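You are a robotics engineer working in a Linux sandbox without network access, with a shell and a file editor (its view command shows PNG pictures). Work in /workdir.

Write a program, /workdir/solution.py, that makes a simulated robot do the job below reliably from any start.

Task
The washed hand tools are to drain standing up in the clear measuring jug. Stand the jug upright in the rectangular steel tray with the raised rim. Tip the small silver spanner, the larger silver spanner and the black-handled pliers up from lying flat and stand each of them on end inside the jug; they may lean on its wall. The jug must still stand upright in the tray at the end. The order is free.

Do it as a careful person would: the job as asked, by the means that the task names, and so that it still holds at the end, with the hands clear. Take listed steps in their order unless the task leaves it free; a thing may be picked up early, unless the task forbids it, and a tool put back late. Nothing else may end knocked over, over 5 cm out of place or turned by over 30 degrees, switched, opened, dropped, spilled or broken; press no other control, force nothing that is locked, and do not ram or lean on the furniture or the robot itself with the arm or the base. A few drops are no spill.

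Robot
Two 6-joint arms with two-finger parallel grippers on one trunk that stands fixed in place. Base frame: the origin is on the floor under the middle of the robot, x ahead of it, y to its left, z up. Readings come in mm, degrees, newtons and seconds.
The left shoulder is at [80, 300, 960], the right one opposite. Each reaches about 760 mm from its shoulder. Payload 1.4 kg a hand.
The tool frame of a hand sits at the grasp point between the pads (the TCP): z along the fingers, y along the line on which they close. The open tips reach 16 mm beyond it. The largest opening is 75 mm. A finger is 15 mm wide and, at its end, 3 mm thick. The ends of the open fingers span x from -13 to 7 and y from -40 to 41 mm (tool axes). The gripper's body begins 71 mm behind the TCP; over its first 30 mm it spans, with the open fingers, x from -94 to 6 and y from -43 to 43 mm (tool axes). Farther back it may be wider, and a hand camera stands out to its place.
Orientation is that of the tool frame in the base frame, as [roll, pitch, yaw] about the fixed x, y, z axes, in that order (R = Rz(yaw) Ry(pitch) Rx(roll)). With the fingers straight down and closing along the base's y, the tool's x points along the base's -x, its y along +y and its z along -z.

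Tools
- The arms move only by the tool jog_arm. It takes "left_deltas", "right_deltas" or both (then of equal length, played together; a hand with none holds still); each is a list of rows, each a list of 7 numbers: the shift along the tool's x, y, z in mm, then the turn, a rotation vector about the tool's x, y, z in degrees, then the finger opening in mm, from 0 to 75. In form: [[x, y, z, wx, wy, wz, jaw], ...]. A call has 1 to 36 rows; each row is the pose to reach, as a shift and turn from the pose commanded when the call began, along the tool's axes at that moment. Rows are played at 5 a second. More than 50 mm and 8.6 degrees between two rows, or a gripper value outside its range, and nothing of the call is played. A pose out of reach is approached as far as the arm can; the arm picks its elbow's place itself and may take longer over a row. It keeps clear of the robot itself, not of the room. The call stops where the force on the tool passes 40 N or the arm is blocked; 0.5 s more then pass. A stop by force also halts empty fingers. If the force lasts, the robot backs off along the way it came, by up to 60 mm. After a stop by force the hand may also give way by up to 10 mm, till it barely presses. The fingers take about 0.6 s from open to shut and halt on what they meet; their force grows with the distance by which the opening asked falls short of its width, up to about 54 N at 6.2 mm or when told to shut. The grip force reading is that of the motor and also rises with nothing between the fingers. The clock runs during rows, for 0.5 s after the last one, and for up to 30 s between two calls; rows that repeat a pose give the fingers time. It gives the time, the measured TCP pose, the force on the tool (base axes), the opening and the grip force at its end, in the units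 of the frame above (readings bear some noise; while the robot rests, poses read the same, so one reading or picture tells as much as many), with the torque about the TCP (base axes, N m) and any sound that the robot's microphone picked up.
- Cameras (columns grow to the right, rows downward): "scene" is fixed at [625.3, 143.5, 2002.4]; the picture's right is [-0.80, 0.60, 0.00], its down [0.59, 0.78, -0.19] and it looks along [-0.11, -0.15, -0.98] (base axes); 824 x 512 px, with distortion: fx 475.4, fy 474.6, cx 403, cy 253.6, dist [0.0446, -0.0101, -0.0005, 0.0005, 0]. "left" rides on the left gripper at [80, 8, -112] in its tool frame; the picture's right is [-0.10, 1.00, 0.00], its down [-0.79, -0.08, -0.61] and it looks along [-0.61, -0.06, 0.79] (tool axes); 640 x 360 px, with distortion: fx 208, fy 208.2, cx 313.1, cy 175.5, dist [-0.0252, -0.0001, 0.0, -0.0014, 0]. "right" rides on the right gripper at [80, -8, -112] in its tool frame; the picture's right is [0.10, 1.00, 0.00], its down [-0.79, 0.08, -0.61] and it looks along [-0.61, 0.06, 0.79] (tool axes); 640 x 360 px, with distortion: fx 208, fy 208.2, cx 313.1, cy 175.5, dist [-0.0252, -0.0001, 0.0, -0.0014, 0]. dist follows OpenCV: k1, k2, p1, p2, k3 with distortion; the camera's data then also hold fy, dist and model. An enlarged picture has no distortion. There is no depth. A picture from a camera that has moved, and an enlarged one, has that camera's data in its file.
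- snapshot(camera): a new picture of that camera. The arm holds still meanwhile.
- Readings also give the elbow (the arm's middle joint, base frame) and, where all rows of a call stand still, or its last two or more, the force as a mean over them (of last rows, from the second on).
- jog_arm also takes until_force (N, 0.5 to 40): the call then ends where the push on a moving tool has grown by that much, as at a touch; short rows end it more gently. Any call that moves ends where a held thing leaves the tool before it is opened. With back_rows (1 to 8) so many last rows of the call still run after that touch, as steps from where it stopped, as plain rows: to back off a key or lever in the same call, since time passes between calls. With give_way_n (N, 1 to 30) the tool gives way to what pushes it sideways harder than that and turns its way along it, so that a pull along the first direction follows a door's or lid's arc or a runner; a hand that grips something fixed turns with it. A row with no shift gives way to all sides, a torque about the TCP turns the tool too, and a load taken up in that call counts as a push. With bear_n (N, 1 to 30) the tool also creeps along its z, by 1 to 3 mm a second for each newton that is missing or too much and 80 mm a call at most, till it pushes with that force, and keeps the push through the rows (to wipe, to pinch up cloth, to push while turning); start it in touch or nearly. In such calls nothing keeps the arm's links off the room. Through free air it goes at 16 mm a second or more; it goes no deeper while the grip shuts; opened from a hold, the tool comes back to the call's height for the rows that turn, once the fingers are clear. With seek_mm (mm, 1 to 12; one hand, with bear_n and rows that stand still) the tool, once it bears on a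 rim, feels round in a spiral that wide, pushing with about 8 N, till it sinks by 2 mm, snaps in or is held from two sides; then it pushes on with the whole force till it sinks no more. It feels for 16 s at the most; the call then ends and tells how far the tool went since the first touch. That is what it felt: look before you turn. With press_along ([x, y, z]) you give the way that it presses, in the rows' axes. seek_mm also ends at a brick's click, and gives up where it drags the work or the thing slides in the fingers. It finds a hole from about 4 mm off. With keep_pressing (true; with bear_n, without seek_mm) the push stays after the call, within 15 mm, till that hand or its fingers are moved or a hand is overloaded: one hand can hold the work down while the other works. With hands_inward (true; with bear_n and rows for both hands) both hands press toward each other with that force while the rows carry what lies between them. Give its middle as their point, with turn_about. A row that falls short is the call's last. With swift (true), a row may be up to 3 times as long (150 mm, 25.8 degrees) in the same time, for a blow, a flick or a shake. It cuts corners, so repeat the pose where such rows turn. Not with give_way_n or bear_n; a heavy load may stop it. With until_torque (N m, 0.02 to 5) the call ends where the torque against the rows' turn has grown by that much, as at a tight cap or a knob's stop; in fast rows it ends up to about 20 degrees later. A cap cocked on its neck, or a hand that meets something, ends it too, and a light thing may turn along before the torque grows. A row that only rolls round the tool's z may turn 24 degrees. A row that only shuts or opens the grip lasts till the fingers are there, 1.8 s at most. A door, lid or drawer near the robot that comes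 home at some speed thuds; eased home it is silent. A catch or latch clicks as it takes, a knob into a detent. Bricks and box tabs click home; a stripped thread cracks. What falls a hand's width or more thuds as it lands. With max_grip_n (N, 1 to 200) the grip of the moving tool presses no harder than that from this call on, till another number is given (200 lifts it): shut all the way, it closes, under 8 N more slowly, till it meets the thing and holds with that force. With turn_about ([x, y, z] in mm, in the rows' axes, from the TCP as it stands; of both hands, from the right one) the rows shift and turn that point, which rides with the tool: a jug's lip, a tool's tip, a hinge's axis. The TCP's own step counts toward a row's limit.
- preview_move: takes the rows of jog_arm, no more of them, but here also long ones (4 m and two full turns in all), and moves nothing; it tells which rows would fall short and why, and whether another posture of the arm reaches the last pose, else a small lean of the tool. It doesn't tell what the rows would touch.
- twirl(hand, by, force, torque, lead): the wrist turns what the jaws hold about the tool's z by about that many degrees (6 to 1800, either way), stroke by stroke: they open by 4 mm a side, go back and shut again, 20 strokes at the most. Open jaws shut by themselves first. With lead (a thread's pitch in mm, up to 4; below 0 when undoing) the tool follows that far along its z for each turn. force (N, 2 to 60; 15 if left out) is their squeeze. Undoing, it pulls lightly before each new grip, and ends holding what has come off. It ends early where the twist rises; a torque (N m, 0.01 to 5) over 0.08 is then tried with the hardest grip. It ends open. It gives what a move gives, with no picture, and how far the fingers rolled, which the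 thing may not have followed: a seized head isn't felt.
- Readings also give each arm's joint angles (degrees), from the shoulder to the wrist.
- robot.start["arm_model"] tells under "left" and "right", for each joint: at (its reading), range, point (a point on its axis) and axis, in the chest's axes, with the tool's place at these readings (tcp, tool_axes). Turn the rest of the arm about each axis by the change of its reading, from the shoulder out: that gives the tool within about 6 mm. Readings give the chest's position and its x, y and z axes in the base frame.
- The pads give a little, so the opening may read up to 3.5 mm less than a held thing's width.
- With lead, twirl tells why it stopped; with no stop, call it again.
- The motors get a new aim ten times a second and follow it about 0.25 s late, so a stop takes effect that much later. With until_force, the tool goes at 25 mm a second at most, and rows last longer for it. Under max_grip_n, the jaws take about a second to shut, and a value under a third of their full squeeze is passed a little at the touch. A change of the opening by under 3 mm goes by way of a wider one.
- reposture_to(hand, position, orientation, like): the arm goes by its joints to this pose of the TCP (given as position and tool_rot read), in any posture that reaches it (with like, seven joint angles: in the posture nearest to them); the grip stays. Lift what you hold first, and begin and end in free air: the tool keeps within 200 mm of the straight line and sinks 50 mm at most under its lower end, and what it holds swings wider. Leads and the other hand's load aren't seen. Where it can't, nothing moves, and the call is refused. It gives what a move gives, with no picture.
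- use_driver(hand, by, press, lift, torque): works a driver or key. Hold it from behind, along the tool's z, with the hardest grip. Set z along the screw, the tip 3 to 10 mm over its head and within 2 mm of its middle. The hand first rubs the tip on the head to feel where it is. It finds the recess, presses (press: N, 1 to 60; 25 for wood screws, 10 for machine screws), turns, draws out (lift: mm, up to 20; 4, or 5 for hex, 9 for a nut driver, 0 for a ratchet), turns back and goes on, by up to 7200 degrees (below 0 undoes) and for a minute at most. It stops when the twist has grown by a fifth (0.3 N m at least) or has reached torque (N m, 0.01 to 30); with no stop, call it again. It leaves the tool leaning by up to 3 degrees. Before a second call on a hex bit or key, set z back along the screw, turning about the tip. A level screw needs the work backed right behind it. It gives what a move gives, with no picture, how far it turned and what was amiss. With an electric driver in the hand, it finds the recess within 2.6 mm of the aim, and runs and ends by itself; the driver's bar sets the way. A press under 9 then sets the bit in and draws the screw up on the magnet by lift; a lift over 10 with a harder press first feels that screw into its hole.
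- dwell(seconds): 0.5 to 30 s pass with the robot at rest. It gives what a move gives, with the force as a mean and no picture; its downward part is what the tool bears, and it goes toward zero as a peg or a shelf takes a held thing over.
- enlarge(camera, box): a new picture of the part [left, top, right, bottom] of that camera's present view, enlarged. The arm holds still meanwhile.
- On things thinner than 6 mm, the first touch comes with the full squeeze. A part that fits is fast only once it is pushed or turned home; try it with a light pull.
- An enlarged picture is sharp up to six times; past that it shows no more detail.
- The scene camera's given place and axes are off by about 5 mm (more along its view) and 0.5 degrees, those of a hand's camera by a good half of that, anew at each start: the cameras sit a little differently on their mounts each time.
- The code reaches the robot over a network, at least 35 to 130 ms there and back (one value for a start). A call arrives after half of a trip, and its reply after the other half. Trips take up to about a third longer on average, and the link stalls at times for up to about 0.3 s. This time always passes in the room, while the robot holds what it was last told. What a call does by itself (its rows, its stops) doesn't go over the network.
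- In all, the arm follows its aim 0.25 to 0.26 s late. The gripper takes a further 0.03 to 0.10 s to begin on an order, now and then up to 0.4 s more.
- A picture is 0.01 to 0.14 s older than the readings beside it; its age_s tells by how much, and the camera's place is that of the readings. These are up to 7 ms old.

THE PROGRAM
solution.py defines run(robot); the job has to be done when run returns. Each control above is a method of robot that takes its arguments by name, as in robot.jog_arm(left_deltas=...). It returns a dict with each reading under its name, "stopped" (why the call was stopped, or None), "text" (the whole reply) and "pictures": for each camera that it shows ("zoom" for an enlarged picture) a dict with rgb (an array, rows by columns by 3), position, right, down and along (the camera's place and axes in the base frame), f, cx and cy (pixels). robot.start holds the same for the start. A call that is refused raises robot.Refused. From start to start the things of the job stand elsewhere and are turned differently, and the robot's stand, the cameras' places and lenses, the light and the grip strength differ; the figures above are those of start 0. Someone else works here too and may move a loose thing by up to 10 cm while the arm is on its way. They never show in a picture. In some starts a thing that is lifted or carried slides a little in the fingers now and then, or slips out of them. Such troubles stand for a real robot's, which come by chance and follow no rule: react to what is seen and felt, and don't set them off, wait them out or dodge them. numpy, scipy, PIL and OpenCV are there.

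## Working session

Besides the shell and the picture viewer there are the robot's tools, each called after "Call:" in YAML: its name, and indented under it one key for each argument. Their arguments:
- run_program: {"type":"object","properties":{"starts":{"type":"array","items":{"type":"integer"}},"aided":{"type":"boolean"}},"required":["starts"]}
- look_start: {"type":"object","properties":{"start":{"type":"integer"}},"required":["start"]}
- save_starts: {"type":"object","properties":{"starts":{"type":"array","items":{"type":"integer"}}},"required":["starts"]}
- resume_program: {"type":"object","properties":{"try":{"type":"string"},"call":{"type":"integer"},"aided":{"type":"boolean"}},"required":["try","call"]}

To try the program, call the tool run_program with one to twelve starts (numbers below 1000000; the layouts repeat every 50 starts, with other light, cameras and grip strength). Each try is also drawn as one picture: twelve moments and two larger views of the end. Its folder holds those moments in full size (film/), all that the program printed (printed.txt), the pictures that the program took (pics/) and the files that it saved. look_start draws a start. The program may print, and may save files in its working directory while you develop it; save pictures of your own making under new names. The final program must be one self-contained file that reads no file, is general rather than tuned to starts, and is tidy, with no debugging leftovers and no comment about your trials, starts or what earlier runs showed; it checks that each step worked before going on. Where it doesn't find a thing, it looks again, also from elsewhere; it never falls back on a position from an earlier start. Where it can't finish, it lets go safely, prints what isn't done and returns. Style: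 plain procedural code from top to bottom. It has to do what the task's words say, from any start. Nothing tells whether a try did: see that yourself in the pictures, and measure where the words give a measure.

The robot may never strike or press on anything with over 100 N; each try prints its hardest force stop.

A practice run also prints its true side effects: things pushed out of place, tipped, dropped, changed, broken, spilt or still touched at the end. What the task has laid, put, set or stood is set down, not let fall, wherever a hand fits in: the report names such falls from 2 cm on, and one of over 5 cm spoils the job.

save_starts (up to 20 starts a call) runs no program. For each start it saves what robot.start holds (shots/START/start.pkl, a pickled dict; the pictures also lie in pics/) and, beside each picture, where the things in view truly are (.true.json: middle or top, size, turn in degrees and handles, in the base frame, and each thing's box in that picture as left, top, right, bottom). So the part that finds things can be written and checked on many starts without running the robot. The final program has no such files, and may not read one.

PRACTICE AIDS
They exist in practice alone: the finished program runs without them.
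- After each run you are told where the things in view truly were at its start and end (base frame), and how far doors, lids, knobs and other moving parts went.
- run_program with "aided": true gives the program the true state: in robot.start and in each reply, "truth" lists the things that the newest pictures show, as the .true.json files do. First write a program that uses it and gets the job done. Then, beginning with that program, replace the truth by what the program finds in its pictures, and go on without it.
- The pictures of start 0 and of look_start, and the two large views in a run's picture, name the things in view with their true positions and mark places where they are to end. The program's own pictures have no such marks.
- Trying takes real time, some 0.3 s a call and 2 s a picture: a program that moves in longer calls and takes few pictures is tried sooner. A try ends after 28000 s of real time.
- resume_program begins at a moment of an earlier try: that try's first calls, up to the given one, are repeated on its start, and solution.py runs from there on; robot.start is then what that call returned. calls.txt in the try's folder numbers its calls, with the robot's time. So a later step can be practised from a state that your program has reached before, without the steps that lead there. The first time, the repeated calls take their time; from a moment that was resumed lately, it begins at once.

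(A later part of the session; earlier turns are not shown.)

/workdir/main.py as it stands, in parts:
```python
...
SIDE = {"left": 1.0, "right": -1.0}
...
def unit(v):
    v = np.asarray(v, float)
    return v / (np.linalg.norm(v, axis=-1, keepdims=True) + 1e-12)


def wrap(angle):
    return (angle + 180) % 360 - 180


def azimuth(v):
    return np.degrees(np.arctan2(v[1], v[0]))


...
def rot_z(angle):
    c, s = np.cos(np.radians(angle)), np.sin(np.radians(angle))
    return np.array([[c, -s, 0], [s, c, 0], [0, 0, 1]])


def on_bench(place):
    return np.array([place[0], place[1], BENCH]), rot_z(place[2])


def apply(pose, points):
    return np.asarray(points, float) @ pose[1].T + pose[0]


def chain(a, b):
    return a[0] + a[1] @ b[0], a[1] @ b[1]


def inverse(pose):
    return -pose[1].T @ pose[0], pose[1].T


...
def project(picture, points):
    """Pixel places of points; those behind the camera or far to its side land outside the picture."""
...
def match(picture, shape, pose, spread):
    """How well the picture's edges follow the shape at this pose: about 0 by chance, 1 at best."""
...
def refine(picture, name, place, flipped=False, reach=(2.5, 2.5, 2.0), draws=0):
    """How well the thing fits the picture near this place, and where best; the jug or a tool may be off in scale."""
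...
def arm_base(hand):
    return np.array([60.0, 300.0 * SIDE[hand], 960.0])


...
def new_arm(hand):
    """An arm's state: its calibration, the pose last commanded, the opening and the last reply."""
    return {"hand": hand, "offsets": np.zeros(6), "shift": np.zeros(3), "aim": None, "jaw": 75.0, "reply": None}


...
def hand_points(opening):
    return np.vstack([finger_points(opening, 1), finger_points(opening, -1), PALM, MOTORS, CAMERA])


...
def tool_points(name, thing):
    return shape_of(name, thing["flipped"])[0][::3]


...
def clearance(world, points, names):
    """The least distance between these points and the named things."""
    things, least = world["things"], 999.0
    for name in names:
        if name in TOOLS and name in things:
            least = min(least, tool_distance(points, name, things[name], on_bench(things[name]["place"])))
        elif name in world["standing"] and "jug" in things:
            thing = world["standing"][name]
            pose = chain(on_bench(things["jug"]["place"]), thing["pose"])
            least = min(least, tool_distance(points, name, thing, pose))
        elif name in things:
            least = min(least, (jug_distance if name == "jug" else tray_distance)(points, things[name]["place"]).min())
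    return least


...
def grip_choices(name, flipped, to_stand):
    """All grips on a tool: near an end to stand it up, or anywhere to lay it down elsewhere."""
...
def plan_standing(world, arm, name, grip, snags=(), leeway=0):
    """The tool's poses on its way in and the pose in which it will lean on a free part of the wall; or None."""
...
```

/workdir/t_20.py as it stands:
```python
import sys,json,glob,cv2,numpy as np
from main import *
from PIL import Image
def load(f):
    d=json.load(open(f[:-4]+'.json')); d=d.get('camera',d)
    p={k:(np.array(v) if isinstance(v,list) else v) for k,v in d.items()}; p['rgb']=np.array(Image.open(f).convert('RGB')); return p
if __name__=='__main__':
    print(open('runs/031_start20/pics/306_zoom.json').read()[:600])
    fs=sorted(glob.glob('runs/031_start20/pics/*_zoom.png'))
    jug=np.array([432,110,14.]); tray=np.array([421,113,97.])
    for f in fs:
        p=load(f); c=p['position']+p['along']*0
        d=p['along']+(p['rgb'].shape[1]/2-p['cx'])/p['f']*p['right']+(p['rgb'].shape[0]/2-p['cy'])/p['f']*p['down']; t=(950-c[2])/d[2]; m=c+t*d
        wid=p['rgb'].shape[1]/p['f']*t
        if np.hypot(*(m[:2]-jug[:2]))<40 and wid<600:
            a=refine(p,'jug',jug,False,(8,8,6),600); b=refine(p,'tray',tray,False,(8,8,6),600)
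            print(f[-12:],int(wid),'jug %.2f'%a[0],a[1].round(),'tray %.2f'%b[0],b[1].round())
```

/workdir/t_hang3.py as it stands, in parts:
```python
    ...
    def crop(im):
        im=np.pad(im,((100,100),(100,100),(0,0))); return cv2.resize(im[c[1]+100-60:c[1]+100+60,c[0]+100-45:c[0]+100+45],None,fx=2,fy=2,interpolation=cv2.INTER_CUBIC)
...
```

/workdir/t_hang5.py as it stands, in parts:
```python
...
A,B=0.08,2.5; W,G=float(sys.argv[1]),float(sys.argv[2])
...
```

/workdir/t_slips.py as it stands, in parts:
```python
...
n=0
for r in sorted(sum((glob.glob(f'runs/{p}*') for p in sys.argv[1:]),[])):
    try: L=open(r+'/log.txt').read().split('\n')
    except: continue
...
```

```bash
cd /workdir; cat > t_look.py <<'EOF'
from t_20 import *
def centre(p):
    d=p['along']+(p['rgb'].shape[1]/2-p['cx'])/p['f']*p['right']+(p['rgb'].shape[0]/2-p['cy'])/p['f']*p['down']; t=(950-p['position'][2])/d[2]
    return p['position']+t*d, p['rgb'].shape[1]/p['f']*t
if __name__=='__main__':
    run=sys.argv[1]; jug=np.array(eval(sys.argv[2]),float); tray=np.array(eval(sys.argv[3]),float)
    for f in sorted(glob.glob(f'runs/{run}/pics/*_zoom.png')):
        p=load(f); m,wid=centre(p)
        if np.hypot(*(m[:2]-jug[:2]))<60 and 350<wid<520:
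            n='tray' if wid>430 else 'jug'; a=refine(p,n,tray if n=='tray' else jug,False,(8,8,6),600)
            print(f[-12:-9],n,'%.2f'%a[0],a[1].round().astype(int).tolist(),end=' | ')
EOF
python t_look.py 044_start32 "[584,57,0]" "[576,55,15]"
```

```text
010 tray 0.95 [582, 59, 15] | 029 tray 0.95 [582, 59, 15] | 052 tray 0.95 [582, 59, 15] | 067 tray 0.78 [582, 59, 15] | 080 tray 0.94 [582, 59, 15] | 081 jug 0.40 [585, 60, 0] | 089 jug 0.39 [585, 60, 0] | 093 jug 0.40 [587, 62, -1] | 129 tray 0.94 [582, 59, 15] | 133 jug 0.39 [585, 60, 0] | 160 tray 0.94 [582, 59, 15] | 165 jug 0.39 [585, 60, 0] | 203 tray 0.94 [582, 59, 15] | 206 jug 0.39 [585, 60, 0] | 230 jug 0.41 [586, 60, 0] | 270 tray 0.94 [582, 59, 15] | 273 jug 0.38 [585, 60, 0] | 294 tray 0.94 [582, 59, 15] | 297 jug 0.38 [585, 60, 0] | 319 jug 0.36 [585, 60, 0] | 358 tray 0.93 [582, 59, 15] | 360 jug 0.38 [587, 59, 0] | 379 tray 0.93 [582, 59, 15] | 381 jug 0.38 [588, 60, 0] | 406 jug 0.33 [588, 59, 0] | 410 jug 0.32 [586, 59, 1] | 448 tray 0.93 [582, 59, 15] | 449 jug 0.33 [588, 60, 0] | 457 jug 0.31 [586, 59, 0] | 489 tray 0.93 [582, 59, 15] | 497 jug 0.28 [588, 60, 0] | 529 tray 0.93 [582, 59, 15] | 537 jug 0.29 [588, 60, 0] | 
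```

```bash
cd /workdir; python - <<'EOF'
from PIL import Image
import glob
from t_look import *
def lastzoom(run,xy):
    return [f for f in sorted(glob.glob(f'runs/{run}/pics/*_zoom.png')) if np.hypot(*(centre(load(f))[0][:2]-xy))<60 and 350<centre(load(f))[1]<430][-1]
fs=['runs/044_start32/pics/081_zoom.png','runs/044_start32/pics/449_zoom.png',lastzoom('044_start33',np.array([506,110])),lastzoom('044_start34',np.array([516,116]))]
print(fs)
W=Image.new('RGB',(1200,746))
for i,f in enumerate(fs): W.paste(Image.open(f).convert('RGB').resize((600,373)),(600*(i%2),373*(i//2)))
W.save('/tmp/d.png')
EOF
ls runs/044_start32/pics | grep png | sed -n '/^44[0-9]/,/^462/p' | tr '\n' ' '
```

```text
['runs/044_start32/pics/081_zoom.png', 'runs/044_start32/pics/449_zoom.png', 'runs/044_start33/pics/315_zoom.png', 'runs/044_start34/pics/334_zoom.png']
440_zoom.png 441_zoom.png 442_zoom.png 443_zoom.png 444_zoom.png 445_zoom.png 446_zoom.png 447_zoom.png 448_zoom.png 449_zoom.png 450_zoom.png 451_zoom.png 452_zoom.png 453_zoom.png 454_zoom.png 455_zoom.png 456_zoom.png 457_zoom.png 458_zoom.png 461_right.png 463_right.png 465_right.png 467_right.png 469_right.png 471_right.png 475_left.png 477_left.png 479_left.png 481_left.png 483_left.png 486_left.png 489_zoom.png 490_zoom.png 491_zoom.png 492_zoom.png 493_zoom.png 494_zoom.png 495_zoom.png 496_zoom.png 497_zoom.png 498_zoom.png 499_zoom.png 501_right.png 503_right.png 505_right.png 507_right.png 509_right.png 511_right.png 516_left.png 518_left.png 520_left.png 522_left.png 524_left.png 526_left.png 529_zoom.png 530_zoom.png 531_zoom.png 532_zoom.png 533_zoom.png 534_zoom.png 535_zoom.png 536_zoom.png 537_zoom.png 538_zoom.png 539_zoom.png 541_right.png 544_right.png 546_right.png 548_right.png 550_right.png 552_right.png 556_left.png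 558_left.png 560_left.png 562_left.png 564_left.png 566_left.png 
```

View /tmp/d.png

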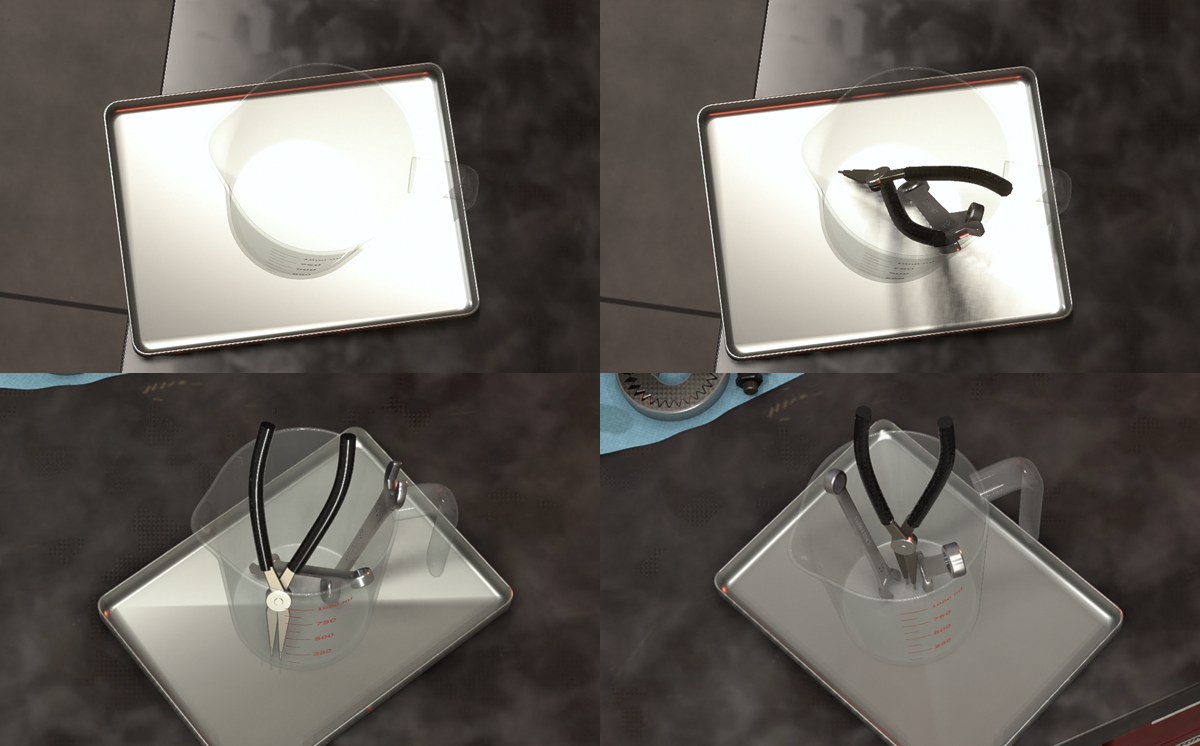

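```bash
cd /workdir; cat > t_seq.py <<'EOF'
from t_look import *
def strip(run,xy,size=250):
    out=[]; last=None
    for f in sorted(glob.glob(f'runs/{run}/pics/*_zoom.png')):
        p=load(f); m,w=centre(p)
        if np.hypot(*(m[:2]-xy))<70 and 690<w<770:
            c=project(p,np.r_[xy,975.]); r=120*p['f']/np.linalg.norm(p['position']-np.r_[xy,975.])
            im=Image.open(f).convert('RGB').crop([int(v) for v in (*(c-r),*(c+r))]).resize((size,size),Image.LANCZOS); a=np.array(im.resize((40,40))).astype(float)
            if last is None or np.abs(a-last).max()>30: out.append((f[-12:-9],im))
            last=a
    return out
if __name__=='__main__':
    rows=[strip(r,np.array(eval(xy),float)) for r,xy in zip(sys.argv[1::2],sys.argv[2::2])]
    W=Image.new('RGB',(250*max(map(len,rows)),250*len(rows)))
    for j,row in enumerate(rows):
        print([n for n,_ in row])
        for i,(n,im) in enumerate(row): W.paste(im,(250*i,250*j))
    W.save('/tmp/e.png')
EOF
python t_seq.py 044_start33 "[506,110]" 043_start202 "[539,-77]" 043_start209 "[648,30]"
```

```text
['131', '187', '254', '310']
['087', '143', '244', '305']
['116', '175', '270', '369']
```

View /tmp/e.png

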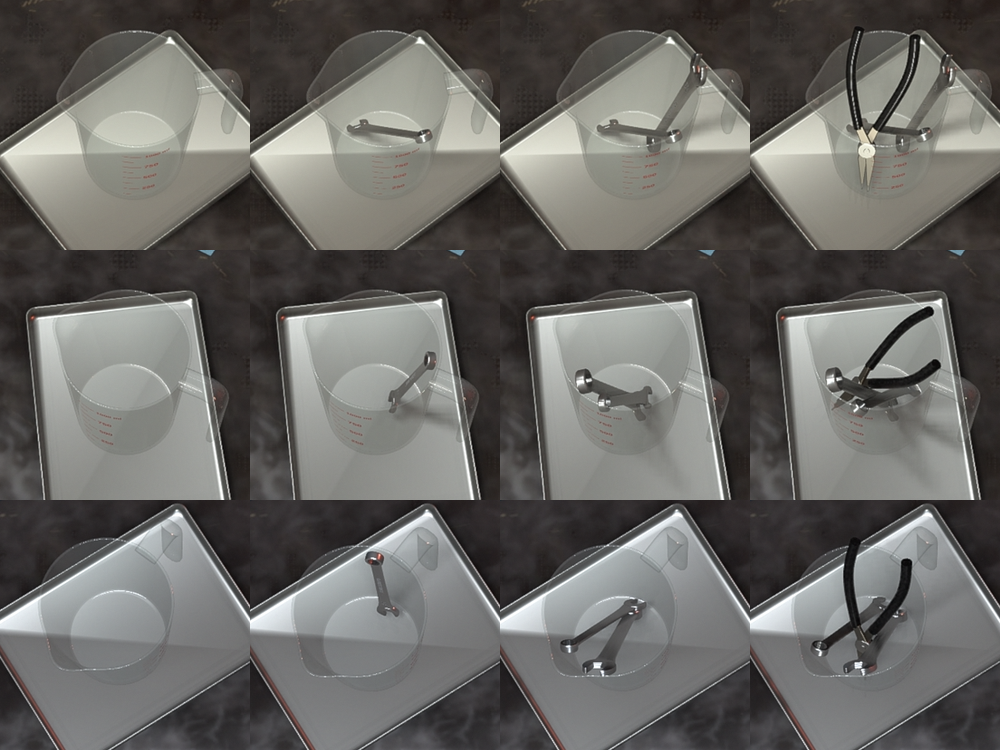

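```bash
cd /workdir; cat > t_replay.py <<'EOF'
import re,sys,glob
from main import *
import main
def cases(run):
    L=open(run+'/log.txt').read().split('\n'); A={h:new_arm(h) for h in SIDE}; T={}; out=[]; fl={}
    for l in L:
        m=re.match(r'CAL (\w+) \[(.*?)\] \[(.*?)\]',l)
        if m: A[m[1]]['offsets']=np.array(m[2].split(),float); A[m[1]]['shift']=np.array(m[3].split(),float)
        m=re.match(r'refine\(pic (jug|tray) .*-> \(([\d.]+),\[(.*?)\]',l)
        if m and float(m[2])>.3: T[m[1]]=np.array(m[3].split(),float)
        m=re.match(r'seen_from_hand\(\w+ ([a-z ]+) \{.*flipped:(\w+)',l)
        if m: fl[m[1]]=m[2]=='True'; J=dict(T)
        m=re.match(r'put_in_jug\((\w+) ([a-z ]+) grip\(a(\S+) b(\S+) \[(.*?)\].*-> None',l)
        if m:
            p=np.array(m[5].split(),float); g=min((g for g in grip_choices(m[2],fl[m[2]],True) if g['tilt']==int(m[3]) and g['roll']==int(m[4])),key=lambda g:np.linalg.norm(g['pose'][0]-p))
            out.append((A[m[1]],m[2],fl[m[2]],g,J))
    return out
def describe(run):
    w={'things':{},'standing':{}}; o=[]
    for arm,n,f,g,J in cases(run):
        w['things']={k:{'place':v,'flipped':False} for k,v in J.items()}; th=w['things'][n]={'place':np.array([0,0,0.]),'flipped':f}
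        plan=main.plan_standing(w,arm,n,g) or main.plan_standing(w,arm,n,g,(),4)
        if not plan: o.append(n[0]+' none'); continue
        way,rest=plan; pts=tool_points(n,th); hand=apply(g['pose'],hand_points(32)); jug=on_bench(J['jug'])[0]
        up=lambda P: P[1]@unit(g['top']-g['foot']); outward=azimuth(jug-arm_base(arm['hand'])); foot=apply(way[-1],g['foot'])-jug
        h=azimuth(up(rest)); lean=lambda P: np.degrees(np.arcsin(up(P)@rot_z(h)[:,0]))
        s=f"{n[0]} as{wrap(h-outward):.0f} ah{foot@rot_z(h)[:,0]:.0f} L{lean(way[0]):.0f}>{lean(way[-1]):.0f}>{lean(rest):.0f}"
        if w['standing']:
            st=['small spanner'] if 'small spanner' in w['standing'] else list(w['standing'])
            c=lambda P,x: min(99,clearance(w,apply(P,x),st))
            s+=f" way{min(c(P,pts) for P in way):.0f} end{c(way[-1],pts):.0f} rest{c(rest,pts):.0f} hand{min(c(P,hand) for P in way):.0f}"
        o.append(s); th['pose']=chain(inverse(on_bench(J['jug'])),rest); w['standing'][n]=th
    return ' | '.join(o)
if __name__=='__main__':
    for run in sorted(sum((glob.glob(f'runs/{p}*') for p in sys.argv[1:]),[])): print(run[5:].replace('start',''),describe(run))
EOF
python t_replay.py 038 040 043
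```

```text
038_27 s as15 ah18 L-10>8>16 | l as-30 ah-16 L-7>14>28 way19 end19 rest15 hand23 | p as15 ah-4 L4>10>16 way14 end14 rest13 hand32
038_28 s as45 ah18 L-8>10>16 | l as-15 ah-16 L4>22>26 way16 end16 rest15 hand18 | p as15 ah-4 L8>8>16 way14 end14 rest-0 hand42
038_29 s as15 ah18 L-8>10>16 | l as-30 ah-16 L-6>18>26 way20 end20 rest17 hand14 | p as0 ah-4 L5>8>16 way15 end15 rest6 hand39
040_73 s as30 ah18 L-8>10>16 | l as-30 ah-16 L1>22>26 way15 end15 rest15 hand18 | p as15 ah-4 L12>12>16 way15 end15 rest14 hand23
040_74 s as0 ah18 L-8>10>16 | l as-45 ah-16 L-10>14>28 way19 end19 rest15 hand21 | p as15 ah-4 L12>12>16 way15 end15 rest7 hand28
040_75 s as30 ah18 L-11>10>16 | l as-30 ah-16 L1>22>26 way15 end15 rest15 hand18 | p as0 ah-4 L12>12>16 way13 end13 rest10 hand16
040_76 l as-30 ah8 L-6>12>20 | p as-30 ah-16 L-7>14>22 way16 end16 rest9 hand33
040_77 s as15 ah18 L-10>8>16 | l as-30 ah-16 L-3>18>26 way20 end20 rest17 hand16 | p as15 ah-4 L4>10>16 way14 end14 rest13 hand32
040_78 s as45 ah8 L-1>14>20 | l as0 ah-16 L10>22>26 way11 end11 rest10 hand9 | p as15 ah-4 L8>8>16 way5 end5 rest1 hand42
043_200 s as30 ah18 L-11>10>16 | l as-30 ah-16 L-8>16>26 way17 end17 rest15 hand19 | p as0 ah-4 L12>12>16 way15 end15 rest10 hand18
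043_201 s as45 ah8 L-11>16>20 | l as-45 ah18 L-10>8>16 way5 end5 rest6 hand31 | p as30 ah-4 L5>8>16 way5 end5 rest3 hand40
043_202 s as0 ah8 L-10>8>20 | l as-15 ah18 L-7>8>16 way-2 end1 rest-0 hand10 | p as15 ah-4 L-4>8>16 way8 end8 rest7 hand33
043_204 s as15 ah18 L-6>12>16 | l as-30 ah-16 L-7>14>26 way21 end21 rest17 hand23 | p as0 ah-4 L2>8>16 way14 end14 rest9 hand40
043_205 s as45 ah18 L-14>10>16 | l as-60 ah18 L-10>8>16 way10 end10 rest11 hand23 | p as-45 ah-4 L10>10>16 way10 end10 rest10 hand52
043_208 s as15 ah18 L-10>8>16 | l as-15 ah-16 L-13>8>28 way25 end25 rest10 hand36 | p as0 ah-4 L3>12>16 way17 end17 rest15 hand21
043_209 s as0 ah18 L-5>10>16 | l as0 ah-16 L-13>8>26 way32 end32 rest2 hand43 | p as15 ah-4 L-5>10>16 way16 end16 rest6 hand34
043_214 s as45 ah8 L-11>16>20 | l as-60 ah18 L-10>8>16 way8 end8 rest9 hand25 | p as15 ah-4 L8>8>18 way4 end4 rest1 hand40
043_216 s as45 ah18 L-14>10>16 | l as-60 ah18 L-16>8>16 way12 end12 rest13 hand22 | p as15 ah-4 L10>10>16 way15 end15 rest9 hand23
043_217 s as0 ah18 L-8>10>16 | l as-30 ah-4 L-11>10>24 way15 end15 rest8 hand20 | p as15 ah-4 L6>12>16 way15 end15 rest7 hand28
043_218 s as45 ah18 L-14>10>16 | l as-60 ah18 L-16>8>16 way13 end13 rest14 hand24 | p as-30 ah-4 L10>10>16 way9 end9 rest8 hand56
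```

```bash
cd /workdir; ls; wc -l src/*; cat build.sh; cmp main.py solution.py && echo same
```

```text
__pycache__
build.sh
collect.py
dev.py
dev_solution.py
devwrap.py
exp_rake.py
fit1.py
fit2.py
fit3.py
hi.py
keep
kin.py
lg.py
main.py
manh.py
models.py
mv.py
pics
runs
shots
solution.py
src
src_v1
src_v2
src_v3
src_v4
src_v5
src_v6
src_v7
start0
sub.py
summ.py
t_20.py
t_after.py
t_cal.py
t_cal2.py
t_cal3.py
t_cross.py
t_cross2.py
t_cross3.py
t_droop.py
t_edge.py
t_find.py
t_fp.py
t_hang.py
t_hang2.py
t_hang3.py
t_hang4.py
t_hang5.py
t_hang6.py
t_hang7.py
t_held.py
t_held2.py
t_jt.py
t_jug.py
t_jug2.py
t_jugfalse.py
t_jugglob.py
t_jugprof.py
t_jugscale.py
t_jugset.py
t_jugset_util.py
t_jugvar.py
t_look.py
t_plan.py
t_rake.py
t_reach.py
t_replay.py
t_rk3.py
t_seq.py
t_side.py
t_slips.py
t_stress.py
t_tilts.py
t_tools.py
t_toolscale.py
t_touch.py
t_up.py
  185 src/p1.py
  145 src/p2.py
  176 src/p3.py
  247 src/p4.py
  297 src/p5.py
  120 src/p6.py
  263 src/p7.py
  172 src/p8.py
   95 src/p9.py
 1700 total
cd /workdir; cat src/p*.py > main.py
same
```

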